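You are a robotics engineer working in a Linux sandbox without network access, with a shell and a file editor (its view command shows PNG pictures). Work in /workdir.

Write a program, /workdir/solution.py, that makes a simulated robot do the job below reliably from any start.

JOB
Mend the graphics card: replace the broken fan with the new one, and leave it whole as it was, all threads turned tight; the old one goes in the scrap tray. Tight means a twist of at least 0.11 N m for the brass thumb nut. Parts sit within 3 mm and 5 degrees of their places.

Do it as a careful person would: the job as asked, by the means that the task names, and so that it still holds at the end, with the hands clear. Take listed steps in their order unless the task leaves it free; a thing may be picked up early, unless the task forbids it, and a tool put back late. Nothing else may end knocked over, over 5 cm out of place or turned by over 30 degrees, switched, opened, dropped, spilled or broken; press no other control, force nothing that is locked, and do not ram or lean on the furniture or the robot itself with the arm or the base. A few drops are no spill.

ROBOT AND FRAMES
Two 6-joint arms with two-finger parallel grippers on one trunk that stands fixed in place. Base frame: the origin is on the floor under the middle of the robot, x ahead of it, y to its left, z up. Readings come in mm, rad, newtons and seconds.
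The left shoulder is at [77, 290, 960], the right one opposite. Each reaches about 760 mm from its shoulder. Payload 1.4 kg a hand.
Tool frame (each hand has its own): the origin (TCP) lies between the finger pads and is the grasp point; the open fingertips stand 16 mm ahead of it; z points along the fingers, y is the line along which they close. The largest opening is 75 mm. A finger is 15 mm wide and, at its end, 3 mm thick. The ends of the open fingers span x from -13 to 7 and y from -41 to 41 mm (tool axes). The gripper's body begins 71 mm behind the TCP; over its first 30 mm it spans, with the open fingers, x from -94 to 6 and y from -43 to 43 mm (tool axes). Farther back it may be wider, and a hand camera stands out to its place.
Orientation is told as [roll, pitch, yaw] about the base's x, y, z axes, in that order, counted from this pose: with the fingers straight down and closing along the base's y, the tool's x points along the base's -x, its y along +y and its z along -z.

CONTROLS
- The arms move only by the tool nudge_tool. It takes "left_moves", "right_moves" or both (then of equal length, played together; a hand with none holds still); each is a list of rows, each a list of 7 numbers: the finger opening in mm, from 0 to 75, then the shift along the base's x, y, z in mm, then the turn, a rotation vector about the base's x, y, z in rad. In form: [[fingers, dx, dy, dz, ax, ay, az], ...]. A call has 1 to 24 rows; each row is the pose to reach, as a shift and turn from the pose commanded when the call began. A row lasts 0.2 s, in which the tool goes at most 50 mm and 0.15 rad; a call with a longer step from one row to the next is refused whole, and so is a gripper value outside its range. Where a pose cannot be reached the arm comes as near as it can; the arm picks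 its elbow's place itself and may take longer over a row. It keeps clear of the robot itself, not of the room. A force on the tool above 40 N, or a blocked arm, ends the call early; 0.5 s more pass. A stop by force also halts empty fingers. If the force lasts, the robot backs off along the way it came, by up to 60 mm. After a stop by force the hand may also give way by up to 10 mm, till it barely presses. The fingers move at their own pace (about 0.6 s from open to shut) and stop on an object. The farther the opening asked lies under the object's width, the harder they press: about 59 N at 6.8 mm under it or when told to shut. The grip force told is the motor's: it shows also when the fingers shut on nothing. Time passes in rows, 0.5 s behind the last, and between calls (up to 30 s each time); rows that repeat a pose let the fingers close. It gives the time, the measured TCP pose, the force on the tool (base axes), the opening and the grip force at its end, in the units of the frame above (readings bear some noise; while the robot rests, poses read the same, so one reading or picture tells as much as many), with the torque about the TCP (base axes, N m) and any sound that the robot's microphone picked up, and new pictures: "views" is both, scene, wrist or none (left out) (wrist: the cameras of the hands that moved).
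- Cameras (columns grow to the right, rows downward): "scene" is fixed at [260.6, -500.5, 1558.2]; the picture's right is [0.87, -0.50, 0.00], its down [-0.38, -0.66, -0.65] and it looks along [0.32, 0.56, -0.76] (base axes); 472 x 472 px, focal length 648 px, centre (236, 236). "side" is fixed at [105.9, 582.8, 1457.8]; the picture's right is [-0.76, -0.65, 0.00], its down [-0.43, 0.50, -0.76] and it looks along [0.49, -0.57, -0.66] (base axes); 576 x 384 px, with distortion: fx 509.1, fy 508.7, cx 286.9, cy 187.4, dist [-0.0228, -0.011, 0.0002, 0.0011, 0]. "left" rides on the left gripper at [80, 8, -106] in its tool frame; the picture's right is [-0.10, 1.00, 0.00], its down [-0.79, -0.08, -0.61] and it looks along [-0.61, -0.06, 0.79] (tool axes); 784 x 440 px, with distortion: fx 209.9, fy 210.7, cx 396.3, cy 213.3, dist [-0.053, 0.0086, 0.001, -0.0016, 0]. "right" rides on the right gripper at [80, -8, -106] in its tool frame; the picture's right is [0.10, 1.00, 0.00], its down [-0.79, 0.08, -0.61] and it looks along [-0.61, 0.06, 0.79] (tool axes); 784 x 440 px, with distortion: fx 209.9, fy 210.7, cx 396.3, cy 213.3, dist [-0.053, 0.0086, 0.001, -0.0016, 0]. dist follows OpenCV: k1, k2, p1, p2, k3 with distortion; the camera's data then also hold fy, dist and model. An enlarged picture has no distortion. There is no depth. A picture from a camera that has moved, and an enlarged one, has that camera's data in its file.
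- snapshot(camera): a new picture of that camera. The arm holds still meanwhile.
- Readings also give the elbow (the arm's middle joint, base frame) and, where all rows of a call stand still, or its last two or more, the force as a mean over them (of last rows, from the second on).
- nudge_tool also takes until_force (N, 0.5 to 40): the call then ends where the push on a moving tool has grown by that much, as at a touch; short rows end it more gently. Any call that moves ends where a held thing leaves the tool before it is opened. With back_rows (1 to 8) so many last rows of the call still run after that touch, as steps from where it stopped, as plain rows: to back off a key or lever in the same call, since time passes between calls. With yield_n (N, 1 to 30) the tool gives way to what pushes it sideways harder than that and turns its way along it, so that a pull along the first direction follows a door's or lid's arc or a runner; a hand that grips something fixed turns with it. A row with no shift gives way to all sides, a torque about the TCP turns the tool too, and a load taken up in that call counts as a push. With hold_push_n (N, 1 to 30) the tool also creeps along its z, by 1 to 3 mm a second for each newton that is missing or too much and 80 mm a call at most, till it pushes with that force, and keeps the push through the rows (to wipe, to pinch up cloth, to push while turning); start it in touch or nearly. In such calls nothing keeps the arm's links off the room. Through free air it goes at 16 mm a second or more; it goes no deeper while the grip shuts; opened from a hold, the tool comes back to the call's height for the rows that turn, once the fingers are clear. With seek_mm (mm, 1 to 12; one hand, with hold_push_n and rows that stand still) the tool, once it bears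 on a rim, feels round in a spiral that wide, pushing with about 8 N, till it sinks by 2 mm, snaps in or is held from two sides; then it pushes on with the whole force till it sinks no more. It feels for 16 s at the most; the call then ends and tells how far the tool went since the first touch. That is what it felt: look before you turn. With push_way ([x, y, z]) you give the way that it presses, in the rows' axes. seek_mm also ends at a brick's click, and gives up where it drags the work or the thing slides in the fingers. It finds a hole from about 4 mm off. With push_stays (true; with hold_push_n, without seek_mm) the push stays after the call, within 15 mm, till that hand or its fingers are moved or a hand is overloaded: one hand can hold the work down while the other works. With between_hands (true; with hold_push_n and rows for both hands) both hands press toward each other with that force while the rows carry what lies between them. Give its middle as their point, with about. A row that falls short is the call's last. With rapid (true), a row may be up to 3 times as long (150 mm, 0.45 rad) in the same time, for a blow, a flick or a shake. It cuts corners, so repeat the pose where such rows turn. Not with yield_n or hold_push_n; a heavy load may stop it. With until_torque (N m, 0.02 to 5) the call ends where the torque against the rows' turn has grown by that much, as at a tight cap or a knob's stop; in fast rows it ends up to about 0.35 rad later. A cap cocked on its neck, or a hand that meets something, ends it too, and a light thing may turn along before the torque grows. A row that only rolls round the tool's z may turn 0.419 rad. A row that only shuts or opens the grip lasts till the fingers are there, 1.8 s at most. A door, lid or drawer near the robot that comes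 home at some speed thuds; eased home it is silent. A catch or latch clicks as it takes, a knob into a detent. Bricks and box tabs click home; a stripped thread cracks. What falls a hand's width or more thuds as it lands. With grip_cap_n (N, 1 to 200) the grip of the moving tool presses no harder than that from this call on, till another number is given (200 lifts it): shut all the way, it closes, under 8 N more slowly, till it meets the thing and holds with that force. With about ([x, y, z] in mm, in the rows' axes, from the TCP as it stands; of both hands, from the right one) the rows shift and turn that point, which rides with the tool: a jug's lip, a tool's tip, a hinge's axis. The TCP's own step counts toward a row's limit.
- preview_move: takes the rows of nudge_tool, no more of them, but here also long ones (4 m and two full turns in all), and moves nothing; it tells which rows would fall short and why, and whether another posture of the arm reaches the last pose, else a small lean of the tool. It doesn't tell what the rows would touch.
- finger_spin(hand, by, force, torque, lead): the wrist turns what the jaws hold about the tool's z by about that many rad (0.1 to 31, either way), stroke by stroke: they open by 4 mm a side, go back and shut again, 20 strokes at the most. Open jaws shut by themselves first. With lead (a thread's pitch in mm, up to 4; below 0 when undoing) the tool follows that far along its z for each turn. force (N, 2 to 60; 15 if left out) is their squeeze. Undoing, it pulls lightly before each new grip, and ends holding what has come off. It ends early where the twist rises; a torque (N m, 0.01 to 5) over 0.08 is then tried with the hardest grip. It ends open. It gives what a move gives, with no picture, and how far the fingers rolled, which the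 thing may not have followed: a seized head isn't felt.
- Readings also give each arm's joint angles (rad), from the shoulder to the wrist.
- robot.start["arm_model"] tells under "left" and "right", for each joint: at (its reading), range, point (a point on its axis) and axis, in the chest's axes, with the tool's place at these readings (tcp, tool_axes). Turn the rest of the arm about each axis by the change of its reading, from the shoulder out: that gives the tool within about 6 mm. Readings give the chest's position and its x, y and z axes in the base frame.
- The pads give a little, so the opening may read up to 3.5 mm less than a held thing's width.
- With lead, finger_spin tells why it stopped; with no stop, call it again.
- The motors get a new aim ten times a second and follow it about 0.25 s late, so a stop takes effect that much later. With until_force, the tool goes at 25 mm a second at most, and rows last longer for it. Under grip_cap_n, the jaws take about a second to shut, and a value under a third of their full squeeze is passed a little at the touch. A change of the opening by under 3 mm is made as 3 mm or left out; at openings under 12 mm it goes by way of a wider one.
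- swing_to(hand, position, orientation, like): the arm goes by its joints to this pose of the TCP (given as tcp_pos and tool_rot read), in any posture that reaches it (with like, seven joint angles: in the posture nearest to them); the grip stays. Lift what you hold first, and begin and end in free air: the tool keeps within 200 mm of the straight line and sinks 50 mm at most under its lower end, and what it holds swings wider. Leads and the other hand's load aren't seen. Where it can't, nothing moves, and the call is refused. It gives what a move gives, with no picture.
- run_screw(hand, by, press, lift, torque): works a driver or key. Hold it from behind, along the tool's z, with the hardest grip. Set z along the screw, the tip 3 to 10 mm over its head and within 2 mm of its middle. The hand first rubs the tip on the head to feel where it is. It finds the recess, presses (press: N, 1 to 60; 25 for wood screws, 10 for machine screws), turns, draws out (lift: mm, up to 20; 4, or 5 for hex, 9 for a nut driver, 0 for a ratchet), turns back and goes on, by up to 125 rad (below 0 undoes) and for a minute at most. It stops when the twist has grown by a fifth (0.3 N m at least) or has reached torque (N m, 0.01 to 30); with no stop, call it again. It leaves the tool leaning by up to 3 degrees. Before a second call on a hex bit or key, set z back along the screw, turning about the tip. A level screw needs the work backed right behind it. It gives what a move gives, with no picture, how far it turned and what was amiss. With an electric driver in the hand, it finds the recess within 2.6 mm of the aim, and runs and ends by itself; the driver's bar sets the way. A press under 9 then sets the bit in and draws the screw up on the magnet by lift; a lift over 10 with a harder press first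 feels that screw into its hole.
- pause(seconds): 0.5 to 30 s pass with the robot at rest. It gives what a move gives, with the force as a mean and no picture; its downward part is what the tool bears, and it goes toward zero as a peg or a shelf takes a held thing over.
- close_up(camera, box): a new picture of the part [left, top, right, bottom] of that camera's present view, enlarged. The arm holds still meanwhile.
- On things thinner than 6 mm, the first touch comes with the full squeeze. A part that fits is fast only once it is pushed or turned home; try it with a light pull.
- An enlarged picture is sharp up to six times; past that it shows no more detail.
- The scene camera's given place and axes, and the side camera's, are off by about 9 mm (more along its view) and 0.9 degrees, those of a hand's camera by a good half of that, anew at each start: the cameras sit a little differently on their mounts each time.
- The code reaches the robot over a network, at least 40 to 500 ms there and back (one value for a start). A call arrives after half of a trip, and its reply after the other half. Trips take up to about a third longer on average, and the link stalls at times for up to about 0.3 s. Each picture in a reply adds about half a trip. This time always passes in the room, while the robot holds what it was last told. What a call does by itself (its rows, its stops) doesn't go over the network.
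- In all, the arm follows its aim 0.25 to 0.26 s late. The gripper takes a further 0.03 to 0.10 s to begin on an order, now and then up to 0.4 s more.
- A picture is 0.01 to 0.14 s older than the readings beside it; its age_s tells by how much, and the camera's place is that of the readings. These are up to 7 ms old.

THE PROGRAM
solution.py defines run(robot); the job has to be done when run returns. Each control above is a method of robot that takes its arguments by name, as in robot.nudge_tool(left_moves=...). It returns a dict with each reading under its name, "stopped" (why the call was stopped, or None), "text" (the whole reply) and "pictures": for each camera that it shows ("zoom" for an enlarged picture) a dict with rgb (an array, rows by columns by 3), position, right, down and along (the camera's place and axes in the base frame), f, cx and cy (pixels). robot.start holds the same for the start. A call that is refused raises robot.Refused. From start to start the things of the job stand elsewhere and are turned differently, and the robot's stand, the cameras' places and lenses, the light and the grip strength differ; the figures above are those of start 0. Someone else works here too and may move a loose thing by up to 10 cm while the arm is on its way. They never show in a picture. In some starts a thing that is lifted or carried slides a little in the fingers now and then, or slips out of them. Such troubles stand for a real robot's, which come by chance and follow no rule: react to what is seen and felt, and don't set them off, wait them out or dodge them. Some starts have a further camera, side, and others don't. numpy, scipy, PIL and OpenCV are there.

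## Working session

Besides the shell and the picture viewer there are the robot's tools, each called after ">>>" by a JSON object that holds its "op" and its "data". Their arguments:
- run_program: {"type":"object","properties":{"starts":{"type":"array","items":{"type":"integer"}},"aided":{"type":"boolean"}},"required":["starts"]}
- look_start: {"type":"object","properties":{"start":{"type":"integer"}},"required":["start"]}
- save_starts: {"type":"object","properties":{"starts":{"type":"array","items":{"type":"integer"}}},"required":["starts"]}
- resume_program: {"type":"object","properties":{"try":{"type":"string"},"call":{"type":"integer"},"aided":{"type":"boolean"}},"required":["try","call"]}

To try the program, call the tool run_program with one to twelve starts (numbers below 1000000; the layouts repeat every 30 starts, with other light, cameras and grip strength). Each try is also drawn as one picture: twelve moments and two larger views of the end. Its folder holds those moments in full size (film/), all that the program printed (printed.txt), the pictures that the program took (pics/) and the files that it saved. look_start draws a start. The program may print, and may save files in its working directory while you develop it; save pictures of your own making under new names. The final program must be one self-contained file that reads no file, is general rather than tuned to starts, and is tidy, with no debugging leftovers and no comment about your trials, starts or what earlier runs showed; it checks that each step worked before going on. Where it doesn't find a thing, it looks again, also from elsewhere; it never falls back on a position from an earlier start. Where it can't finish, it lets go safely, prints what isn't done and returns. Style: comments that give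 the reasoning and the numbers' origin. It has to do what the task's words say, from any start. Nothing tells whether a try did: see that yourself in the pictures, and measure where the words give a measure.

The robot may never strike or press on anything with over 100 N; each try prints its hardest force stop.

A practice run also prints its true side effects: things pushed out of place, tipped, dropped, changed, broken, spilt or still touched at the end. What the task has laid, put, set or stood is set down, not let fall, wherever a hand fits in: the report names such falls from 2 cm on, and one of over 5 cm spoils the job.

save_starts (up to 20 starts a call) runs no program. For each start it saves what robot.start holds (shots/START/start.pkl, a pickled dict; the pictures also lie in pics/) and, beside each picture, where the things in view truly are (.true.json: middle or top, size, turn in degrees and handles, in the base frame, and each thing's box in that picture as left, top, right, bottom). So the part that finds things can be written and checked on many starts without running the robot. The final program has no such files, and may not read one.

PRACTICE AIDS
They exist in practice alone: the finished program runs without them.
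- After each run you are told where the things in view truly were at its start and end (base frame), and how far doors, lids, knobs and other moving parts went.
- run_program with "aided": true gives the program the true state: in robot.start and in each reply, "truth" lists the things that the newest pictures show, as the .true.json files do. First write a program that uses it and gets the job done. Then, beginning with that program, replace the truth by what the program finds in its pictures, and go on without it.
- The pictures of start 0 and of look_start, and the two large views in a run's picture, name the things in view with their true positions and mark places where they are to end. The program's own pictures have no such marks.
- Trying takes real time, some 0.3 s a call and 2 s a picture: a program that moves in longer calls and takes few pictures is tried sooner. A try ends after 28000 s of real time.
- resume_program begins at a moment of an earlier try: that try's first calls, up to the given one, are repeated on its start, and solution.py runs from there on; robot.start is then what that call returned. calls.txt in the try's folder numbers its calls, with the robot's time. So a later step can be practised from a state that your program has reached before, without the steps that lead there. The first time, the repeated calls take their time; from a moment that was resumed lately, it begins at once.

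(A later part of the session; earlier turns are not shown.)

```bash
cd /workdir; wc src/*.py; cat src/00_geom.py src/10_vision.py src/15_things.py
```

```text
   88   283  2216 src/00_geom.py
  242  1744 12259 src/10_vision.py
  276  1862 12738 src/15_things.py
  375  2217 18094 src/20_arm.py
   87   610  4893 src/30_table.py
  414  2866 22688 src/40_hands.py
  399  2311 19518 src/50_job.py
 1881 11893 92406 total
import collections
import contextlib
import copy
import functools
import itertools

import cv2
import numpy as np

DEG = np.pi / 180


# ---------------------------------------------------------------- geometry
# Poses are 4 x 4 matrices, lengths are in mm and angles in rad.

def rot(vector):
    return cv2.Rodrigues(np.asarray(vector, float))[0]


def rotvec(matrix):
    spin = np.array([matrix[2, 1] - matrix[1, 2], matrix[0, 2] - matrix[2, 0],
                     matrix[1, 0] - matrix[0, 1]]) / 2
    sine, cosine = np.linalg.norm(spin), (np.trace(matrix) - 1) / 2
    if sine < 1e-6:
        return spin if cosine > 0 else cv2.Rodrigues(np.ascontiguousarray(matrix))[0].ravel()
    return spin / sine * np.arctan2(sine, cosine)


def frame(matrix=None, place=(0, 0, 0)):
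    pose = np.eye(4)
    pose[:3, 3] = place
    if matrix is not None:
        pose[:3, :3] = matrix
    return pose


def at(x=0.0, y=0.0, z=0.0, yaw=0.0):
    return frame(rot([0, 0, yaw]), (x, y, z))


def inv(pose):
    return frame(pose[:3, :3].T, -pose[:3, :3].T @ pose[:3, 3])


def apply(pose, points):
    return np.asarray(points, float) @ pose[:3, :3].T + pose[:3, 3]


def twist(six):
    return frame(rot(six[3:]), six[:3])


def untwist(pose):
    return np.r_[pose[:3, 3], rotvec(pose[:3, :3])]


def gap_between(goal, pose):
    """Shift and turn, in base axes, that take pose to goal."""
    return np.r_[goal[:3, 3] - pose[:3, 3], rotvec(goal[:3, :3] @ pose[:3, :3].T)]


def yaw_of(pose):
    return np.arctan2(pose[1, 0], pose[0, 0])


def tilt_of(pose):
    return np.arccos(np.clip(pose[2, 2], -1, 1))


def wrap(angle, period=2 * np.pi):
    return (angle + period / 2) % period - period / 2


def level(pose, z=None):
    """The same place and heading, lying flat."""
    return at(pose[0, 3], pose[1, 3], pose[2, 3] if z is None else z, yaw_of(pose))


def corners(low, high):
    return np.array(list(itertools.product(*zip(low, high))), float)


def jacobian(function, steps):
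    value = function(np.zeros(len(steps)))
    return value, np.stack([(function(d) - value) / d.sum() for d in np.diag(steps)], 1)


DOWN = frame(np.diag([-1.0, 1.0, -1.0]))  # fingers down, closing along y, camera on the -x side


# ---------------------------------------------------------------- fitting outlines to pictures

SURE = 0.7  # 99 in 100 true fits meet this share of their edges; a tipped thing taken as flat meets 0.6


class View:
    """A picture with its camera, and a mask of what is known to be hidden in it."""

    def __init__(self, picture):
        self.rgb = picture["rgb"]
        self.image = cv2.GaussianBlur(self.rgb.astype(np.float32), (0, 0), 0.7)
        self.height, self.width = self.rgb.shape[:2]
        self.focal = np.array([picture["f"], picture.get("fy", picture["f"])])
        self.centre = np.array([picture["cx"], picture["cy"]]) - 0.5  # counted from pixel middles
        self.distortion = picture.get("dist")
        u, _, v = np.linalg.svd(np.c_[picture["right"], picture["down"], picture["along"]])
        self.pose = frame(u @ v, picture["position"])
        self.hidden = np.zeros((self.height, self.width), np.float32)

    def project(self, points):
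        """Pixels of points given in the camera's frame."""
        flat = points[..., :2] / np.maximum(points[..., 2:], 1e-3)
        if self.distortion is not None:
            k1, k2, p1, p2, k3 = self.distortion
            x, y = flat[..., 0], flat[..., 1]
            r = np.minimum(x * x + y * y, 6)  # the lens model holds only about as far as the picture
            gain = 1 + r * (k1 + r * (k2 + r * k3))
            flat = np.stack([x * gain + 2 * p1 * x * y + p2 * (r + 2 * x * x),
                             y * gain + p1 * (r + 2 * y * y) + 2 * p2 * x * y], -1)
        return flat * self.focal + self.centre

    def sample(self, spots, image):
        grid = spots.reshape(len(spots), -1, 2).astype(np.float32)
        values = cv2.remap(image, grid, None, cv2.INTER_LINEAR, borderMode=cv2.BORDER_REPLICATE)
        return values.reshape(spots.shape[:-1] + image.shape[2:])

    def shows(self, points):
        """Which points (camera frame) lie in the picture and are not hidden."""
        spots = self.project(points)
        inside = (spots > 3).all(-1) & (spots < [self.width - 4, self.height - 4]).all(-1)
        return inside & (points[..., 2] > 20) & (self.sample(spots[..., None, :], self.hidden)[..., 0] < 0.5)

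    def area(self, outline, convex=False):
        """The pixels inside an outline (camera frame), or inside the hull of these points."""
        spots = np.clip(self.project(outline), -2e4, 2e4).round().astype(np.int32)
        return cv2.fillPoly(np.zeros_like(self.hidden), [cv2.convexHull(spots) if convex else spots], 1.0)

    def without(self, area):
        """This view with an area hidden, and the 3 pixels round it that its blur reaches."""
        view = copy.copy(self)
        view.hidden = np.maximum(self.hidden, cv2.dilate(area, np.ones((7, 7))))
        return view


class Edges:
    """Points on a thing's edges: each with its tangent, the way from the edge's bright side to
    its dark side, and the mix of colour channels in which that is so."""

    def __init__(self, points, tangents, darker, colour):
        self.points = np.array(points, float)
        self.tangents, self.darker, self.colour = (
            np.broadcast_to(np.array(a, float), self.points.shape) for a in (tangents, darker, colour))

    def parts(self):
        return self.points, self.tangents, self.darker, self.colour

    def __add__(self, other):
        return Edges(*(np.r_[a, b] for a, b in zip(self.parts(), other.parts())))

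    def __getitem__(self, which):
        return Edges(*(a[which] for a in self.parts()))

    def moved(self, pose):
        turn = pose[:3, :3].T
        return Edges(apply(pose, self.points), self.tangents @ turn, self.darker @ turn, self.colour)

    def in_picture(self, view):
        """Pixels of these edges (camera frame) and their normals, bright to dark."""
        spots = view.project(self.points)
        along = view.project(self.points + 0.1 * self.tangents) - spots
        normals = np.c_[-along[:, 1], along[:, 0]] / (np.linalg.norm(along, axis=1)[:, None] + 1e-12)
        side = np.sum(normals * (view.project(self.points + 0.1 * self.darker) - spots), 1)
        return spots, normals * np.where(side < 0, -1, 1)[:, None]


def joined(edges):
    edges = list(edges)
    return sum(edges[1:], edges[0])


def segment(a, b, darker, colour, spacing=2.0):
    a, b = np.array(a, float), np.array(b, float)
    length = np.linalg.norm(b - a)
    count = max(1, round(length / spacing))
    return Edges(a + np.outer((np.arange(count) + 0.5) / count, b - a), (b - a) / length, darker, colour)


def ring(centre, radius, outward, colour, count, towards=0.0, half=np.pi):
    """A level circle, or the arc round one heading; outward is 1 where its outside is the
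    darker side, else -1."""
    angles = towards + half * ((2 * np.arange(count) + 1) / count - 1)
    radial = np.c_[np.cos(angles), np.sin(angles), 0 * angles]
    return Edges(centre + radius * radial, np.cross([0, 0, 1], radial), outward * radial, colour)


def box_sides(eye, a, b, corner, outward, colour, spacing=2.0):
    """The straight parts of a box's top rim (half sides a and b): those whose wall is turned
    away from the eye, and those whose wall faces it."""
    rim = joined(segment([corner - a, s * b, 0], [a - corner, s * b, 0], [0, s, 0], colour, spacing)
                 + segment([s * a, corner - b, 0], [s * a, b - corner, 0], [s, 0, 0], colour, spacing)
                 for s in (1, -1))
    facing = np.sum((eye - rim.points) * rim.darker, 1) > 0
    rim.darker = outward * rim.darker
    return rim[~facing], rim[facing]


def blocked(eye, points, low, high):
    """Which points a box hides from the eye."""
    way = np.where(abs(eye - points) < 1e-9, 1e-9, eye - points)
    a, b = (low - points) / way, (high - points) / way
    return np.maximum(np.minimum(a, b).max(1), 0) < np.minimum(np.maximum(a, b).min(1), 1)


def match_edges(view, edges, reach):
    """Search reach pixels to both sides of each edge point (camera frame) for a step of the
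    right sense. Gives the normals, the places found, and which were found and are in view."""
    spots, normals = edges.in_picture(view)
    offsets = np.arange(-reach - 1, reach + 1.01, 0.5)
    probes = spots[:, None] + offsets[:, None] * normals[:, None]
    along = normals[:, None, ::-1] * [1, -1]
    profile = sum(view.sample(probes + k * along, view.image) for k in (-1.5, 0, 1.5)) / 3
    profile = np.einsum("nsc,nc->ns", profile, edges.colour)
    drop, offsets = profile[:, :-2] - profile[:, 2:], offsets[1:-1]
    middle = drop[:, 1:-1]
    score = np.sqrt(np.maximum(middle, 0)) * np.exp(-0.5 * (offsets[1:-1] / reach) ** 2)
    score *= (middle >= drop[:, :-2]) & (middle > drop[:, 2:])
    peak = score.argmax(1) + 1
    a, b, c = (drop[np.arange(len(peak)), peak + k] for k in (-1, 0, 1))
    offset = offsets[peak] + 0.5 * np.clip(0.5 * (a - c) / np.minimum(a - 2 * b + c, -1e-6), -1, 1)
    found = spots + offset[:, None] * normals
    shown = view.shows(edges.points)
    # Under 3 grey levels a pixel, a step is not told from the cameras' grain.
    good = shown & (score.max(1) > 0) & (b > 3) & (view.sample(found[:, None], view.hidden)[:, 0] < 0.5)
    return normals, found, good, shown


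class Fit:
    """A thing's pose in the camera's frame, refined on the edges that model(eye) gives for an
    eye at that place in the thing's frame. spread is how far the prior may be off."""

    def __init__(self, view, model, pose, spread, reaches, prior=None):
        prior = pose if prior is None else prior
        belief = np.diag(1 / np.array(spread, float) ** 2)
        for reach in reaches:
            edges = model(inv(pose)[:3, 3])
            normals, found, good, shown = match_edges(view, edges.moved(pose), reach)

            def misses(step):
                return np.sum((view.project(apply(pose @ twist(step), edges.points)) - found) * normals, 1)

            for share in (1.0, 0.7, 0.5, 0.4):  # Tukey weights, ever narrower
                miss, slopes = jacobian(misses, [0.01] * 3 + [1e-4] * 3)
                width = max(1.0, reach * share)
                weights = good * np.maximum(0, 1 - (miss / width) ** 2) ** 2 / (0.5 * width) ** 2
                sureness = slopes.T @ (slopes * weights[:, None]) + belief
                pull = slopes.T @ (weights * miss) + belief @ untwist(inv(prior) @ pose)
                pose = pose @ twist(-np.linalg.solve(sureness, pull))
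        self.pose, self.edges, self.shown = pose, edges, shown
        self.agreed = good & (abs(misses(np.zeros(6))) < 1.0)
        self.count = self.agreed.sum()
        self.share = self.count / max(1, shown.sum())
        self.doubt = np.sqrt(np.diag(np.linalg.inv(sureness)))


def search(view, model, guesses, spread, span, step, keep=3):
    """The best fit within span of any of these poses (camera frame).

    Each guess is slid over a grid in its own plane; the few places where the blurred picture's
    gradients suit its edges best are then refined."""
    pixels = step * view.focal[0] / np.linalg.norm(guesses[0][:3, 3])
    blur = max(1.0, 0.6 * pixels)
    soft = cv2.GaussianBlur(view.image, (0, 0), blur)
    usable = np.pad(1 - view.hidden[1:-1, 1:-1], 1)[..., None] * np.float32(blur / 8)
    slopes = [cv2.Sobel(soft, -1, 1 - k, k) * usable for k in (0, 1)]
    ticks = np.arange(-span, span + 0.01, step)
    shifts = np.array([[x, y, 0] for x in ticks for y in ticks])
    peaks = []
    for guess in guesses:
        edges = model(inv(guess)[:3, 3])
        edges = edges[::max(1, len(edges.points) // 100)].moved(guess)
        normals = edges.in_picture(view)[1]
        spots = view.project(edges.points + (shifts @ guess[:3, :3].T)[:, None])
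        drop = -sum(np.einsum("snc,nc->sn", view.sample(spots, slopes[k]), normals[:, k, None] * edges.colour)
                    for k in (0, 1))
        scores = np.tanh(drop / 8).mean(1).reshape(len(ticks), -1).astype(np.float32)
        for k in np.flatnonzero(scores >= cv2.dilate(scores, np.ones((5, 5)))):
            peaks.append((scores.flat[k], guess @ at(*shifts[k])))
    peaks.sort(key=lambda peak: -peak[0])
    reaches = [max(2, k * pixels) for k in (2.0, 1.3, 0.8, 0.4, 0, 0)]
    return max((Fit(view, model, pose, spread, reaches) for _, pose in peaks[:keep]), key=lambda fit: fit.count)


def best_fit(fits):
    return max((fit for fit in fits if fit), key=lambda fit: fit.share, default=None)


RED, BLUE, GREY = (1, 0, 0), (0, 0, 1), (1 / 3, 1 / 3, 1 / 3)

# A finger's outline as its camera sees it, in the tool's frame with y counted from the pad:
# down the outer edge, over the tip and back up the pad's far edge. Triangulated from pictures at
# several openings; the tip is 11 mm wide and 16 mm ahead of the TCP.
FINGER_TIP = 16
FINGER = np.array([[5.6, 19.4, -39.6], [5.5, 7.64, -11.3], [5.33, 3.08, 15.0], [5.8, 1.9, 15.68],
                   [5.2, 0, 16], [-5.47, 0, 16], [-18.14, 0, 2.2], [-34.33, 1.1, -15.6]])


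def finger_outlines(gap):
    whole = np.r_[[[6, 38, -105], [6, 38, -70], [6, 26, -50]], FINGER, [[-90, 2, -71], [-90, 0, -110]]]
    body = np.array([[-90, -90, -71], [-90, 90, -71], [6, 90, -71], [6, 90, -110], [6, -90, -110], [6, -90, -71]])
    return [whole * [1, s, 1] + [0, s * gap / 2, 0] for s in (1, -1)] + [body]


def finger_edges(gap):
    edges = []
    for s in (1, -1):
        points = FINGER * [1, s, 1] + [0, s * gap / 2, 0]
        for i, darker in ((0, -s), (1, -s), (4, s), (5, s), (6, s)):
            edges.append(segment(points[i], points[i + 1], [0, darker, 0], GREY, 1.7)[1:-1])
        edges.append(Edges([points[3]] * 4, [0, 1, 0], [0, 0, -1], GREY))
    return joined(edges)


def hand_points(gap):
    """Points on the hand's underside, in the tool's frame: the fingers, and the body with the
    camera. The body's size is as told; the camera's housing ends at x = 97 and z = -93."""
    outline = np.r_[FINGER, [[-62, 5, -43], [-10, 10, -16]]]
    fingers = np.concatenate([outline * [1, s, 1] + [0, s * gap / 2, 0] for s in (1, -1)])
    body = [[x, y, -71] for x in (-94, -44, 6) for y in (-60, -30, 0, 30, 60)]
    camera = [[x, y, z] for x, z in ((35, -90), (65, -90), (97, -93), (105, -125)) for y in (-32, 0, 32)]
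    return fingers, np.array(body + camera, float)


# ---------------------------------------------------------------- the things
# A thing's frame lies in the middle of its top, z up. The card's frame is that of its shroud,
# with x from the bracket towards the broken fan. The sizes were measured by fitting each
# outline to close-ups from several sides, and hold to about 0.1 mm.

TABLE = 740.0    # nominal; what it is off by goes into each arm's calibration
STUD_X, STUD_TOP = 67.0, 8.0
FAN_X, FAN_Z, PEG_TOP = 27.95, -3.2, -5.5


class Thing:
    period = 2 * np.pi     # the turn after which it looks the same
    ways = 2               # from so many sides the fingers can take it
    mark = (0, 0, 0)       # the middle of its tell-tale colour
    patch = 40             # how wide that colour spreads
    balance = 0            # the x of its centre of mass
    level_within = 0.07    # how far from level it may be found, unless it has fallen
    tips = ()              # turns (rotation vectors) in which it may lie after a fall
    look_alikes = ()       # other poses that share much of its outline
    cants = (0,)           # how far the hand may tip sideways to reach it

    def __init__(self, name):
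        self.name = name
        self.pose = None      # where it was last seen,
        self.seen_by = None   # with which camera,
        self.missing = False  # and whether it has since failed to be there
        self.seat = None      # its place in the card's frame, if it belongs to the card
        self.fitted = False   # whether it sits there
        self.in_hand = None   # its pose in the tool's frame, while it is held

    @property
    def height(self):
        return -self.low[2]

    @property
    def middle(self):
        return np.array([0, 0, -self.height / 2])

    @property
    def leeway(self):
        """How far its tilt may differ from the last one seen."""
        return self.level_within if self.pose is None or abs(self.pose[2, 2]) > 0.9 else 0.1

    def tipped(self, vector):
        """A turn about its middle."""
        return at(*self.middle) @ frame(rot(vector)) @ at(*-self.middle)

    def put(self, pose):
        self.pose, self.missing = pose, False

    def lying(self, x, y, yaw):
        return at(x, y, TABLE + self.height, yaw)

    def body(self, margin=0):
        return corners(np.subtract(self.low, margin), np.add(self.high, margin))

    def underside(self, margin=0):
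        """Points at most 12 mm apart all over its bottom."""
        ticks = [np.linspace(a - margin, b + margin, int((b - a + 2 * margin) / 12) + 2)
                 for a, b in zip(self.low[:2], self.high[:2])]
        return np.array([[x, y, self.low[2]] for x in ticks[0] for y in ticks[1]])

    def distance(self, points):
        """How far points (base frame) lie outside it, seen from above."""
        local = apply(inv(level(self.pose @ at(*self.middle))), points)[..., :2]
        return np.linalg.norm(local - np.clip(local, self.low[:2], self.high[:2]), axis=-1)

    def grip(self, yaw, lean):
        """The tool's pose in this thing's frame. The hand leans back towards its camera to reach
        farther; it then also takes the thing nearer its edge, and the tip's lower corner, 5.5 mm
        off its middle, keeps the same depth."""
        tip = at(-17 * lean, 0, 5.5 * np.sin(lean) - self.depth)
        return at(self.balance, yaw=yaw) @ tip @ frame(rot([0, -lean, 0])) @ at(z=FINGER_TIP) @ DOWN

    def covers(self, view, pose):
        """The pixels that it takes up at this pose (camera frame)."""
        return view.area(apply(pose, self.body()), convex=True)

    def recognised(self, fit, share):
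        return fit.share >= share and fit.count >= min(50, 0.3 * len(fit.edges.points))


def both_ends_agree(fit):
    """An outline that lies one fan hole off still meets half of its edges, but all at one end."""
    ends = fit.edges.points[:, 0] < 0, fit.edges.points[:, 0] >= 0
    return all(fit.agreed[end].sum() > 0.35 * fit.shown[end].sum() - 3 for end in ends)


class Fan(Thing):
    low, high, period, ways = (-25, -25, -10), (25, 25, 0), np.pi / 2, 4
    width, opening = 50, 68
    tips = [angle * DEG * axis for axis in np.eye(3)[:2] for angle in (15, -15, 30, -30, 45, -45)]
    clear = PEG_TOP - FAN_Z + 10   # so far above its seat it is just off its pins
    holes = joined(ring([x, y, 0], 2.3, -1, GREY, 10) for x in (-20, 20) for y in (-20, 20))
    label = ring([0, 0, -0.55], 7.18, 1, RED, 32)  # white on the blue hub
    blades, wall = ring([0, 0, 0], 23.47, 1, BLUE, 48), ring([0, 0, 0], 23.47, -1, RED, 24)

    @property
    def depth(self):
        """How far down its sides the fingers go. They must not catch the wider heat sink."""
        return 6 if self.fitted else 8

    def face(self, eye):
        """Behind the bore's near rim the eye sees bright blades, under the far one a dark wall."""
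        near = np.sum((eye - self.blades.points) * self.blades.darker, 1) > 0.3 * eye[2]
        far = np.sum((eye - self.wall.points) * self.wall.darker, 1) > 0
        return self.holes + self.label + self.blades[near] + self.wall[far]

    def edges(self, eye):
        """The face, and as much of the dark frame's outline as has a light ground behind it."""
        far, near = box_sides(eye, 25, 25, 4, -1, RED, 3.0)
        if self.in_hand is not None:
            return self.face(eye) + far
        return self.face(eye) + far + near.moved(at(z=-9.7))

    @staticmethod
    def tint(red, green, blue):
        return blue - red > 0.35


class BrokenFan(Fan):
    label = Fan.label[:0]  # its own is beige on beige
    blades, wall = ring([0, 0, 0], 23.47, 1, RED, 48), ring([0, 0, 0], 23.47, -1, GREY, 48)

    @staticmethod
    def tint(red, green, blue):
        return (red - blue > 0.45) & (red - green < 0.55) & (green - blue < 0.7)


class Shroud(Thing):
    low, high, period, patch = (-79, -29.5, -19), (79, 29.5, 0), np.pi, 110
    width, opening, depth = 59, 75, 12
    tips = Fan.tips[:8]  # it is too long to tip far lengthwise
    clear = STUD_TOP + 2.4
    holes = [ring([x, 0, 0], 22.5, -1, RED, 64) for x in (-FAN_X, FAN_X)]
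    look_alikes = at(-2 * FAN_X), at(2 * FAN_X)
    cants = np.array([0, 4, -4, 8, -8, 12, -12]) * DEG  # each degree gains 4 mm; the higher pad keeps 6 mm of hold

    def edges(self, eye):
        # Where a wall faces the eye, the rim is white on white.
        return box_sides(eye, 79, 29.5, 5, 1, RED)[0] + joined(self.holes)

    def recognised(self, fit, share):
        return super().recognised(fit, share) and both_ends_agree(fit)

    def covers(self, view, pose):
        area = super().covers(view, pose)
        for hole in self.holes:
            top, under = (view.area(apply(pose @ at(z=z), hole.points)) for z in (0, -2.5))
            area *= 1 - top * under
        return area

    @staticmethod
    def tint(red, green, blue):
        return (green > 0.25) & (red - blue > 0.1)


class Nut(Thing):
    low, high, patch, period, ways = (-8, -8, -16), (8, 8, 0), 16, 0, 8
    width, opening, depth = 15.8, 34, 10
    clear, level_within = STUD_TOP, 0.003
    tips = [rot([0, 0, k * 15 * DEG])[0] * np.pi / 2 for k in range(12)]
    pitch, thread = 0.8, 4.7   # it leaves its thread so far above the shroud, still on the stud
    rise = 0.0                 # how far above the shroud it stands while it is on its stud

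    def edges(self, eye):
        """Its outline: bright or dark, brass has less blue and more red in it than its ground.
        The knurls' mean radius is 7.9 mm and the plain collar's 7.6 mm."""
        ground = (-0.6, 0, 1)
        towards = np.arctan2(eye[1], eye[0])
        half = np.arccos(min(1, 7.8 / np.hypot(eye[0], eye[1])))
        near, far = (towards, half), (towards + np.pi, np.pi - half)
        # Its ends are chamfered: seen from the side, their flat faces make the outline.
        aside = abs(eye[2]) < np.hypot(eye[0], eye[1])
        top, bottom = ((0, 7.0), (-16, 7.2)) if aside else ((-1.2, 7.9), (-15.56, 7.6))
        edges = (ring([0, 0, top[0]], top[1], -1, ground, 30, *(far if eye[2] > 0 else near))
                 + ring([0, 0, bottom[0]], bottom[1], -1, ground, 30, *(far if eye[2] < -16 else near)))
        for angle in (towards - half, towards + half):
            out = np.array([np.cos(angle), np.sin(angle), 0])
            edges += segment(7.6 * out - [0, 0, 15], 7.6 * out - [0, 0, 10], -out, ground, 1.5)
            edges += segment(7.9 * out - [0, 0, 8], 7.9 * out - [0, 0, 2], -out, ground, 1.5)
        edges.darker = self.middle - edges.points
        return edges

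    @staticmethod
    def tint(red, green, blue):
        return (green - blue > 0.7) & (red - green < 0.75)


class Tray(Thing):
    # It measures 120 x 110, but is easily seen a quarter turn off, so room is kept for a square.
    low, high, period, patch = (-60, -60, -26), (60, 60, 0), np.pi, 100
    floor, mark = -22, (0, 0, -18)

    def edges(self, eye):
        far, near = box_sides(eye, 60, 55, 12, -1, (-1, 1, 0), 3.0)
        return far + near.moved(at(z=-25))

    @staticmethod
    def tint(red, green, blue):
        return red - green > 0.75


def card_board():
    """The green board and its gold contacts, told from the mat by hue, since they mirror the
    lamps and may be darker or brighter than it."""
    z, green, gold = -27.9, (0, -1, 1), (-1, 0, 1)
    return joined([segment([-95, 36.1, z], [80, 36.1, z], [0, -1, 0], green, 4),
                   segment([31, -33.1, z], [80, -33.1, z], [0, 1, 0], green, 4),
                   segment([-95, -33.1, z], [-61, -33.1, z], [0, 1, 0], green, 4),
                   segment([82.25, -31, z], [82.25, 34, z], [-1, 0, 0], green, 3),
                   segment([-43, -35.5, z], [27, -35.5, z], [0, 1, 0], RED, 3),
                   segment([-43, -40.65, z], [27, -40.65, z], [0, 1, 0], gold, 3),
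                   segment([-57.6, -36.5, z], [-57.6, -40, z], [1, 0, 0], gold, 1),
                   segment([27.0, -36.5, z], [27.0, -40, z], [-1, 0, 0], gold, 1)])


def card_metal():
    """The ends of the heat sink's 18 fins and the three sockets behind the bracket."""
    fins = [Edges([[s * 76.2, y, -13] for y in np.linspace(-25.85, 25.85, 18)], [0, 1, 0], [s, 0, 0], RED)
            for s in (1, -1)]
    sockets = [segment([-88.2, y - 6, -21.2], [-88.2, y + 6, -21.2], [1, 0, 0], RED)
               + joined(segment([-97, y + 8 * s, -21.2], [-89, y + 8 * s, -21.2], [0, s, 0], RED) for s in (1, -1))
               for y in (-20.2, 1.9, 23.95)]
    return joined(fins + sockets)


class Card(Thing):
    low, high = (-102, -42, -32), (84, 38, 16)
    opening, balance, cants = 75, -5, Shroud.cants
    mark, tint = (-FAN_X, 0, FAN_Z), staticmethod(Fan.tint)
    board, metal = card_board(), card_metal()
    look_alikes = (*Shroud.look_alikes, *(at(2 * k * FAN_X, yaw=np.pi) for k in (-1, 0, 1)))

    def __init__(self):
        super().__init__("card")
        self.shroud, self.old_fan, self.new_fan = Shroud("shroud"), BrokenFan("broken fan"), Fan("new fan")
        self.nuts = [Nut("thumb nut at the card's end"), Nut("thumb nut by the bracket")]
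        self.parts = [self.shroud, self.old_fan, self.new_fan, *self.nuts]
        seats = [at(), at(FAN_X, 0, FAN_Z), at(FAN_X, 0, FAN_Z), at(STUD_X, 0, 16), at(-STUD_X, 0, 16)]
        for part, seat in zip(self.parts, seats):
            part.seat, part.fitted = seat, part is not self.new_fan

    @property
    def width(self):
        """It is taken by its shroud, or else by its heat sink."""
        return Shroud.width if self.shroud.fitted else 52.5

    @property
    def depth(self):
        return 14 if self.shroud.fitted else 22

    def recognised(self, fit, share):
        return super().recognised(fit, share) and (not self.shroud.fitted or both_ends_agree(fit))

    def put(self, pose):
        super().put(pose)
        for part in self.parts:
            if part.fitted:
                part.put(pose @ part.seat)

    def round_shroud(self, eye):
        """What shows of the card itself while its shroud is on."""
        seen = ~blocked(eye, self.board.points, Shroud.low, Shroud.high)
        return self.board[seen] + Fan.label.moved(at(*self.mark))

    def edges(self, eye):
        if self.shroud.fitted:
            return self.shroud.edges(eye).moved(self.shroud.seat) + self.round_shroud(eye)
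        base = self.board + self.metal
        hidden = (blocked(eye, base.points, (-75, -26, -28), (75, 26, -13.2))
                  | blocked(eye, base.points, (-53, -25, -13), (53, 25, FAN_Z)))
        fans = [(self.new_fan, at(*self.mark))] + [(fan, fan.seat) for fan in (self.old_fan, self.new_fan) if fan.fitted]
        return base[~hidden] + joined(fan.face(eye - seat[:3, 3]).moved(seat) for fan, seat in fans)
```

```bash
cd /workdir; cat src/20_arm.py src/30_table.py
```

```text
# ---------------------------------------------------------------- the arms

REACH = 0.975  # of the arm's length; a straighter elbow no longer moves the hand in and out


class Trouble(Exception):
    """A step that could not be done."""


class Link:
    """The robot and its newest readings."""

    def __init__(self, robot):
        self.robot, self.readings = robot, robot.start

    def call(self, name, **arguments):
        try:
            reply = getattr(self.robot, name)(**arguments)
        except self.robot.Refused as why:
            raise Trouble(f"{name} was refused: {why}")
        if "left_tcp_pos" in reply:
            self.readings = reply
        return reply


class Camera:
    """A camera that is fixed in the room."""

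    def __init__(self, link, name):
        self.link, self.name = link, name
        self.wide = View(link.robot.start["pictures"][name])

    @property
    def pose(self):
        return self.wide.pose

    def view(self, reply):
        view = View(next(iter(reply["pictures"].values())))
        view.pose = self.pose
        return view

    def snapshot(self):
        return self.view(self.link.call("snapshot", camera=self.name))

    def close_up(self, points):
        """An enlarged picture that holds these points (base frame)."""
        size = np.array([self.wide.width, self.wide.height])
        spots = self.wide.project(apply(inv(self.pose), points))
        low, high = np.clip(spots.min(0), 0, size - 40), np.clip(spots.max(0), 40, size)
        box = [int(v) for v in (*low, *np.maximum(high, low + 20))]
        return self.view(self.link.call("close_up", camera=self.name, box=box))


class HandCamera(Camera):
    """A camera that rides on a hand. The hand is masked out of its views."""

    def __init__(self, arm):
        super().__init__(arm.link, arm.side)
        self.arm = arm
        self.seat = self.seat_as_told = inv(arm.read_pose()) @ self.wide.pose

    @property
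    def pose(self):
        return self.arm.pose @ self.seat

    def view(self, reply):
        view = super().view(reply)
        outlines = [apply(inv(self.seat), outline) for outline in finger_outlines(self.arm.gap)]
        return view.without(np.max([view.area(outline) for outline in outlines], 0))

    def calibrate(self):
        """Find the camera's true seat on the hand from the open fingers in its picture."""
        told, edges = inv(self.seat_as_told), finger_edges(self.arm.gap)
        view = super().view(self.link.call("close_up", camera=self.name, box=[306, 170, 486, 270]))
        fit = max((Fit(view, lambda eye: edges, told @ at(0.8 * across, y, 0.6 * across),
                       (8, 8, 8, 0.008, 0.008, 0.008), (30, 20, 12, 8, 5, 3, 2), told)
                   for across in (-9, -4.5, 0, 4.5, 9) for y in (-7, 0, 7)), key=lambda fit: fit.count)
        self.seat = inv(fit.pose)
        return fit.share > 0.7


class Chain:
    """The kinematics that robot.start tells for one arm."""
    JOINTS = [0, 1, 3, 4, 5, 6]  # the third of the seven listed joints does not move

    def __init__(self, model, chest):
        self.zero = np.array(model["at"])[self.JOINTS]
        self.limits = np.array(model["range"])[self.JOINTS]
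        self.points = np.array(model["point"])[self.JOINTS] + chest
        axes = np.array(model["axis"])[self.JOINTS]
        self.axes = axes / np.linalg.norm(axes, axis=1)[:, None]
        u, _, v = np.linalg.svd(np.array(model["tool_axes"]).T)
        self.tool = frame(u @ v, np.array(model["tcp"]) + chest)
        self.foot = self.points[0, :2]
        self.wrist = apply(inv(self.tool), self.points[3])
        self.length = np.linalg.norm(np.diff(self.points[1:4], axis=0), axis=1).sum()

    def forward(self, q, slopes=False):
        pose, axes, points = np.eye(4), [], []
        for axis, point, angle in zip(self.axes, self.points, q - self.zero):
            axes.append(pose[:3, :3] @ axis)
            points.append(apply(pose, point))
            turn = rot(axis * angle)
            pose = pose @ frame(turn, point - turn @ point)
        pose = pose @ self.tool
        if not slopes:
            return pose
        return pose, np.r_[np.cross(axes, pose[:3, 3] - points).T, np.transpose(axes)]

    def inverse(self, goal, q):
        """Joint angles for a pose, and by how much they miss it (1 rad counts as 300 mm)."""
        weights = np.array([1, 1, 1, 300, 300, 300.0])
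        for _ in range(40):
            pose, slopes = self.forward(q, True)
            miss = gap_between(goal, pose) * weights
            if np.linalg.norm(miss) < 0.01:
                break
            slopes *= weights[:, None]
            step = np.linalg.solve(slopes.T @ slopes + 50 * np.eye(6), slopes.T @ miss)
            moved = np.clip(q + step * min(1, 0.4 / abs(step).max()), *self.limits.T)
            if abs(moved - q).max() < 1e-6:
                break
            q = moved
        return q, np.linalg.norm(miss)

    def bearing(self, place):
        return np.arctan2(place[1] - self.foot[1], place[0] - self.foot[0])

    def roll(self, pose):
        """How far a tool that points about downward is turned from the arm's bearing."""
        return wrap(np.arctan2(-pose[0, 1], pose[1, 1]) - self.bearing(pose[:3, 3]))

    def stretch(self, pose):
        """The distance from shoulder to wrist at this pose, as a share of the longest."""
        wrist = apply(pose, self.wrist)
        out = np.linalg.norm(wrist[:2] - self.foot) - np.linalg.norm(self.points[1, :2] - self.foot)
        return np.hypot(out, wrist[2] - self.points[1, 2]) / self.length

    def canted(self, pose, cants):
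        """The pose, tipped towards one finger by the first of these angles that brings it within reach."""
        axis = np.cross([0, 0, 1], pose[:3, 1])
        poses = (frame(rot(cant * axis) @ pose[:3, :3], pose[:3, 3]) for cant in cants)
        return next((tipped for tipped in poses if self.stretch(tipped) <= REACH), pose)


class Arm:
    """One arm, driven by where its fingers truly are rather than by where they are read."""

    # How far each joint trails its command before friction lets it go, and the play between its
    # motor and its link (half widths, measured with small steps in free air).
    DEAD_BAND = np.array([0.34, 1.2, 0.68, 0.6, 0.7, 0.72]) * DEG
    BIAS = np.array([0.05, -0.1, -0.15, 0, 0.02, 0.02]) * DEG
    PLAY = np.array([0.15, 0, 0, 0.07, 0.09, 0.06]) * DEG  # gravity keeps the arm's own links to one side

    # Spread of the unknown errors: six joint offsets, the shoulder's height, the hand's seat on
    # the wrist (six), and last the x, y and heading of the thing that is being looked at.
    SPREAD = np.r_[[1.5 * DEG] * 6, 6, [0.8] * 3, [0.3 * DEG] * 3, 100, 100, 1]

    def __init__(self, link, side):
        self.link, self.side = link, side
        start = link.robot.start
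        self.chain = Chain(start["arm_model"][side], start["chest position"])
        self.errors, self.doubt = np.zeros(16), np.diag(self.SPREAD ** 2)
        self.landmark, self.taught = None, False
        self.lead = np.zeros(6)   # command minus reading, per joint
        self.play = np.zeros(6)   # reading minus link, per joint
        self.q = self.read_joints()
        self.opening = min(75.0, self.gap)
        self.camera = HandCamera(self)
        self.held = None

    # ---- where it is

    def reading(self, name):
        return self.link.readings[f"{self.side}_{name}"]

    def read_pose(self):
        roll, pitch, yaw = self.reading("tool_rot")
        turn = rot([0, 0, yaw]) @ rot([0, pitch, 0]) @ rot([roll, 0, 0])
        return frame(turn, self.reading("tcp_pos")) @ DOWN

    def read_joints(self):
        # The pose is told more finely than the joint angles are.
        told = np.array(self.reading("joint angles"))[Chain.JOINTS]
        return self.chain.inverse(self.read_pose(), told)[0]

    def pose_with(self, errors):
        bent = self.chain.forward(self.q - self.play + errors[:6])
        return at(z=errors[6]) @ bent @ twist(errors[7:13])

    @property
    def pose(self):
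        return self.pose_with(self.errors)

    @property
    def gap(self):
        return self.reading("finger_gap")

    def joints_for(self, pose, near):
        """The readings (without play) at which the tool truly has this pose, and the miss."""
        bent = at(z=-self.errors[6]) @ pose @ inv(twist(self.errors[7:13]))
        q, miss = self.chain.inverse(bent, near + self.errors[:6])
        return q - self.errors[:6], miss

    def learn(self, thing, fit):
        """Kalman update of the arm's errors from the sight of a thing that lies flat.

        Its height and level are known. Its place is taken, in this order, to be just what it was
        at the last update, about where it was last seen, or anywhere."""
        def misfit(step):
            errors = self.errors + step
            lies = thing.lying(*errors[13:])
            return untwist(inv(lies) @ self.pose_with(errors) @ self.camera.seat @ fit.pose)

        if self.taught and fit.share < SURE:
            return
        noise = np.diag(np.r_[[0.7] * 3, [0.25 * DEG] * 3] ** 2 + (3 * fit.doubt) ** 2)
        places = [(None, None)] * (self.landmark is thing)
        places += [(thing.pose, (8, 8, 3 * DEG))] * (thing.pose is not None)
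        for pose, spread in places + [(self.camera.pose @ fit.pose, self.SPREAD[13:])]:
            if pose is not None:
                self.errors[13:] = pose[0, 3], pose[1, 3], yaw_of(pose)
                self.doubt[13:], self.doubt[:, 13:] = 0, 0
                self.doubt[13:, 13:] = np.diag(np.square(spread))
            miss, slopes = jacobian(misfit, self.SPREAD * 1e-4)
            weight = np.linalg.inv(slopes @ self.doubt @ slopes.T + noise)
            if miss @ weight @ miss < 22:  # chi-square of six values, passed once in a thousand
                gain = self.doubt @ slopes.T @ weight
                self.errors -= gain @ miss
                self.doubt -= gain @ slopes @ self.doubt
                self.doubt[:6, :6] += np.eye(6) * (0.02 * DEG) ** 2  # sag changes with posture
                self.landmark, self.taught = thing, True
                return
        self.landmark = None

    # ---- moving

    def lead_for(self, q, way):
        """How much further the joints are commanded to make them go this way (-1 to 1 each).
        The shoulder takes 0.4 degrees more to lift for each 100 mm that the wrist is farther out."""
        reach = np.linalg.norm(apply(self.chain.forward(q), self.chain.wrist)[:2] - self.chain.foot)
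        load = np.array([0, 0.002 * DEG * (reach - 355), 0, 0, 0, 0])
        return way * (self.DEAD_BAND + load) + self.BIAS - load

    def send(self, rows, rapid=False):
        """Play rows of (opening, joint aims, how much further each joint is commanded)."""
        limits = np.array([47, 0.145]) * (3 if rapid else 1)  # just under a row's
        last, steps = self.q + self.lead, []
        for opening, aim, lead in rows:
            step = gap_between(self.chain.forward(aim + lead), self.chain.forward(last))
            # Near full stretch a fast elbow outruns the shoulder, and the hand dips.
            count = int(max(*np.linalg.norm(step.reshape(2, 3), axis=1) / limits, abs(aim + lead - last)[2] / 0.1)) + 1
            steps += [(opening, aim, command) for command in np.linspace(last, aim + lead, count + 1)[1:]]
            last = aim + lead
        for first in range(0, len(steps), 24):
            openings, aims, commands = zip(*steps[first:first + 24])
            origin, command = self.chain.forward(self.q + self.lead), commands[-1]
            moves = [[float(opening), *gap_between(self.chain.forward(q), origin).tolist()]
                     for opening, q in zip(openings, commands)]
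            reply = self.link.call("nudge_tool", **{f"{self.side}_moves": moves}, rapid=rapid)
            stop = reply["stopped"] or next((key for key in reply if "out of reach" in key), None)
            if stop:  # the command is then unknown, and a swing to where the arm stands sets it anew
                aims, command = (), self.read_joints()
                with contextlib.suppress(Trouble):
                    self.link.call("swing_to", hand=self.side, position=self.reading("tcp_pos"),
                                   orientation=self.reading("tool_rot"), like=self.reading("joint angles"))
            before, self.q, self.opening = self.q, self.read_joints(), openings[-1]
            for step in np.diff([before, *aims[:-1], self.q], axis=0):
                self.play = np.clip(self.play + step, -self.PLAY, self.PLAY)
            self.lead = command - self.q
            if stop:
                raise Trouble(f"the {self.side} arm stopped: {stop}")

    def follow(self, poses, opening=None, rapid=False):
        """Go through these true poses, each joint led by its dead band in the way that it goes.

        With an opening the fingers go there first, while the arm pushes no way."""
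        q, rows, way = self.q - self.play, [], np.clip(self.lead / self.DEAD_BAND, -1, 1)
        if opening is None:
            opening = self.opening
        else:
            way, idle = 0, self.lead_for(q, 0)
            rows = [(self.opening, self.q, idle)] * 2 + [(opening, self.q, idle)]
        if opening == 0:
            self.landmark = None  # shut fingers move things
        for pose in poses:
            aim, miss = self.joints_for(pose, q)
            if miss > 5:
                raise Trouble(f"the {self.side} arm cannot reach {pose[:3, 3].round()}")
            way = np.clip(way + (aim - q) / (0.1 * DEG), -1, 1)
            rows.append((opening, aim + way * self.PLAY, self.lead_for(aim, way)))
            q = aim
        rest = rows[-1:] * (2 if len(poses) > 1 else 0)  # lets the joints stop before they are read
        self.send(rows + rest, rapid)

    def fingers(self, opening):
        self.follow([], opening)

    def line(self, goal, step, start=None):
        """Poses on the straight way to goal; the wrist turns round by the side it can."""
        start = self.pose if start is None else start
        headings = [self.chain.bearing(pose[:3, 3]) + self.chain.roll(pose) for pose in (start, goal)]
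        leans = [rot([0, 0, -h]) @ pose[:3, :3] for h, pose in zip(headings, (start, goal))]
        lean, shift = rotvec(leans[1] @ leans[0].T), goal[:3, 3] - start[:3, 3]
        turn = headings[1] - headings[0]
        count = int(max(np.linalg.norm(shift) / step, np.hypot(np.linalg.norm(lean), turn) / 0.12)) + 1
        return [frame(rot([0, 0, headings[0] + s * turn]) @ rot(s * lean) @ leans[0],
                      start[:3, 3] + s * shift) for s in np.arange(1, count + 1) / count]

    def move(self, goal, step=10.0, opening=None):
        self.follow(self.line(goal, step), opening)

    def slopes(self, point):
        """How a point of the tool shifts, and the tool turns, with each joint."""
        pose, slopes = self.chain.forward(self.q, True)
        slopes[:3] += np.cross(slopes[3:].T, pose[:3, :3] @ point).T
        return slopes

    def slant(self, point):
        """How far a point of the tool goes in x and y for each mm that the shoulder lifts it."""
        way = self.slopes(point)[:3, 1]
        return way[:2] / way[2]

    def dip(self, depth):
        """Lower the tool by the shoulder alone. Joints that start one after the other make it
        stray by 1 to 3 mm; this way is slanted, but known exactly."""
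        shoulder = np.eye(6)[1]
        goal = self.q - shoulder * depth / self.slopes((0, 0, 0))[2, 1]
        aims = np.linspace(self.q, goal, int(depth / 1.2) + 2)
        self.send([(self.opening, aim, self.lead_for(aim, np.sign(aim - self.q))) for aim in aims])
        # Its friction varies by some mm, so what it fell short by is commanded on top.
        aims = np.linspace(self.q, self.q + shoulder * (goal - self.q), 4)
        self.send([(self.opening, aim, self.lead) for aim in aims[1:]])

    def touch_down(self):
        """Go down in short steps till the tool no longer follows."""
        for _ in range(40):
            before = self.pose
            self.move(at(z=-8) @ before, 2.5)
            if self.pose[2, 3] > before[2, 3] - 3:
                return

    def settle(self, goal, slack, point=(0, 0, 0), tries=10, slant=(0, 0)):
        """Bring a point of the tool within slack (sideways, height, tilt, heading) of its goal,
        where sideways counts from the line of this slant. Gives the number of tries that it took.

        A joint that moves lands with a scatter of about 0.15 degrees, so each try moves as few
        joints as will do and leaves the rest stuck in the middle of their dead bands."""
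        weights = np.eye(6)
        weights[:2, 2] -= slant
        weights /= np.array(slack)[[0, 0, 1, 2, 2, 3], None]
        choices = [np.array(c) for c in itertools.product((False, True), repeat=6) if any(c)]
        for done in range(tries):
            miss = weights @ gap_between(goal @ at(*point), self.pose @ at(*point))
            if abs(miss).max() < 1:
                return done
            if np.linalg.norm(self.reading("contact_force")) > 22:  # friction alone reads up to 15 N
                raise Trouble(f"the {self.side} hand bears on something")
            slopes = weights @ self.slopes(point)
            best, step = np.inf, None
            for moved in choices:
                part = np.linalg.lstsq(slopes[:, moved], miss, rcond=None)[0]
                cost = (np.sum((miss - slopes[:, moved] @ part) ** 2)
                        + np.sum((slopes[:, moved] * 0.07 * DEG) ** 2))
                if cost < best:
                    best, step = cost, np.zeros(6)
                    step[moved] = part
            way = np.sign(step)
            step *= min(1, 2.5 * DEG / abs(step).max())
            aim = self.q + step + abs(way) * (way * self.PLAY - self.play)
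            lead = self.lead_for(aim, 0.9 * way)
            self.send([(self.opening, aim, np.where(way * (self.lead - lead) > 0, self.lead, lead))])
        return tries


# ---------------------------------------------------------------- the table

class Ground:
    """The table seen from above: where the mat is, and how far the view over it is open."""
    CELL, CORNER = 2.5, np.array([100, -560])
    GRID = np.dstack([*(np.mgrid[:320, :500] * CELL + CORNER[:, None, None]), np.zeros((320, 500))])

    # Beyond the mat anything may stand, and the leaflet does. It rises 265 mm as it leans back
    # about 100, and the same steep slope is kept from the things on the mat.
    SLOPE = 2.5

    def __init__(self):
        self.mat, self.open = np.zeros((2, 320, 500), np.uint8)
        self.room = self.beyond = np.zeros((320, 500), np.float32)

    def cells(self, points):
        cells = np.round((np.asarray(points)[..., :2] - self.CORNER) / self.CELL).astype(int)
        return tuple(np.clip(cells, 0, np.array(self.mat.shape) - 1).T)

    def colours(self, view, z):
        """Which cells of the plane at height z a view shows, and their red, green and blue as
        logarithms relative to the mat's, which takes out the lamps' and the camera's cast."""
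        points = apply(inv(view.pose), self.GRID + [0, 0, z])
        shown = view.shows(points)
        colours = np.log(view.sample(view.project(points), view.image) + 8)
        middle = shown & (abs(self.GRID[..., :2] - [430, 50]) < [130, 250]).all(-1)  # mostly mat
        if middle.sum() < 1000:
            middle = shown
        samples = colours[middle] if middle.any() else np.zeros((1, 3))
        blueness = samples[:, 2] - samples[:, 0]
        samples = samples[blueness >= np.median(blueness) - 0.1]  # drops the floor and the table
        mat = np.median(samples - samples[:, 1:2], 0) + np.median(samples[:, 1])
        return shown, np.moveaxis(colours - mat, -1, 0)

    def seeds(self, view, thing):
        """The places where a view shows most of this thing's colour, best first."""
        z = thing.lying(0, 0, 0)[2, 3] + thing.mark[2]
        shown, colours = self.colours(view, z)
        size = int(thing.patch / self.CELL) | 1
        amount = cv2.GaussianBlur((shown & thing.tint(*colours)).astype(np.float32), (0, 0), size / 3)
        peaks = (amount > 0.06) & (amount >= cv2.dilate(amount, np.ones((size, size))))
        if thing.pose is not None:  # what has been seen before is moved or rolls only so far
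            peaks &= thing.distance(self.GRID) < 200
        return (self.GRID[peaks] + [0, 0, z])[np.argsort(-amount[peaks])]

    def add(self, view, things):
        """Take in the mat that a view shows: the largest patch of its colour, in light or shade,
        together with what is known to lie on it."""
        shown, (red, green, blue) = self.colours(view, TABLE)
        blueness = cv2.GaussianBlur(blue - red, (0, 0), 1.5)
        plain = shown & (blueness > -0.04) & (blueness < 0.15) & (green > -1)  # table and paper: under -0.06
        plain = cv2.morphologyEx(plain.astype(np.uint8), cv2.MORPH_OPEN, np.ones((7, 7)))
        for thing in things:
            plain |= thing.distance(self.GRID) < 20
        outlines = cv2.findContours(plain, cv2.RETR_EXTERNAL, cv2.CHAIN_APPROX_NONE)[0]
        if not outlines:
            return
        outline = max(outlines, key=cv2.contourArea)
        cv2.fillPoly(self.mat, [cv2.convexHull(outline)], 1)
        eye = tuple(int(v) for v in self.cells(view.pose[:3, 3])[::-1])
        for point in outline[:, 0]:  # nothing tall stands between the eye and the mat that it sees
            cv2.line(self.open, eye, tuple(int(v) for v in point), 1, 2)
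        self.open[self.GRID[..., 0] < 300] = 1  # where the arms themselves stand
        self.room = cv2.distanceTransform(self.mat & self.open, cv2.DIST_L2, 5) * self.CELL
        self.beyond = cv2.distanceTransform(1 - self.open, cv2.DIST_L2, 5) * self.CELL

    def headroom(self, points, things, margin):
        """How far the lowest of these points is above what stands within margin of it."""
        beyond = self.beyond[self.cells(points)]
        tops = np.where(beyond > 0, TABLE + self.SLOPE * (beyond + margin), 0)
        for thing in things:
            top = apply(thing.pose, thing.body())[:, 2].max()
            tops = np.maximum(tops, top - self.SLOPE * np.maximum(thing.distance(points) - margin, 0))
        return (points[:, 2] - tops).min()

    def free(self, thing, pose, others, margin):
        """Whether the thing would lie on the mat here, that far from its edge and the others."""
        points = apply(pose, thing.underside())
        return (self.room[self.cells(points)].min() > margin
                and all(other.distance(points).min() > margin for other in others))

    def places(self, near):
        """Places on the mat, 15 mm apart, the nearest first."""
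        places = self.GRID[::6, ::6, :2][self.room[::6, ::6] > 30]
        return places[np.argsort(np.linalg.norm(places - near[:2], axis=1))]
```

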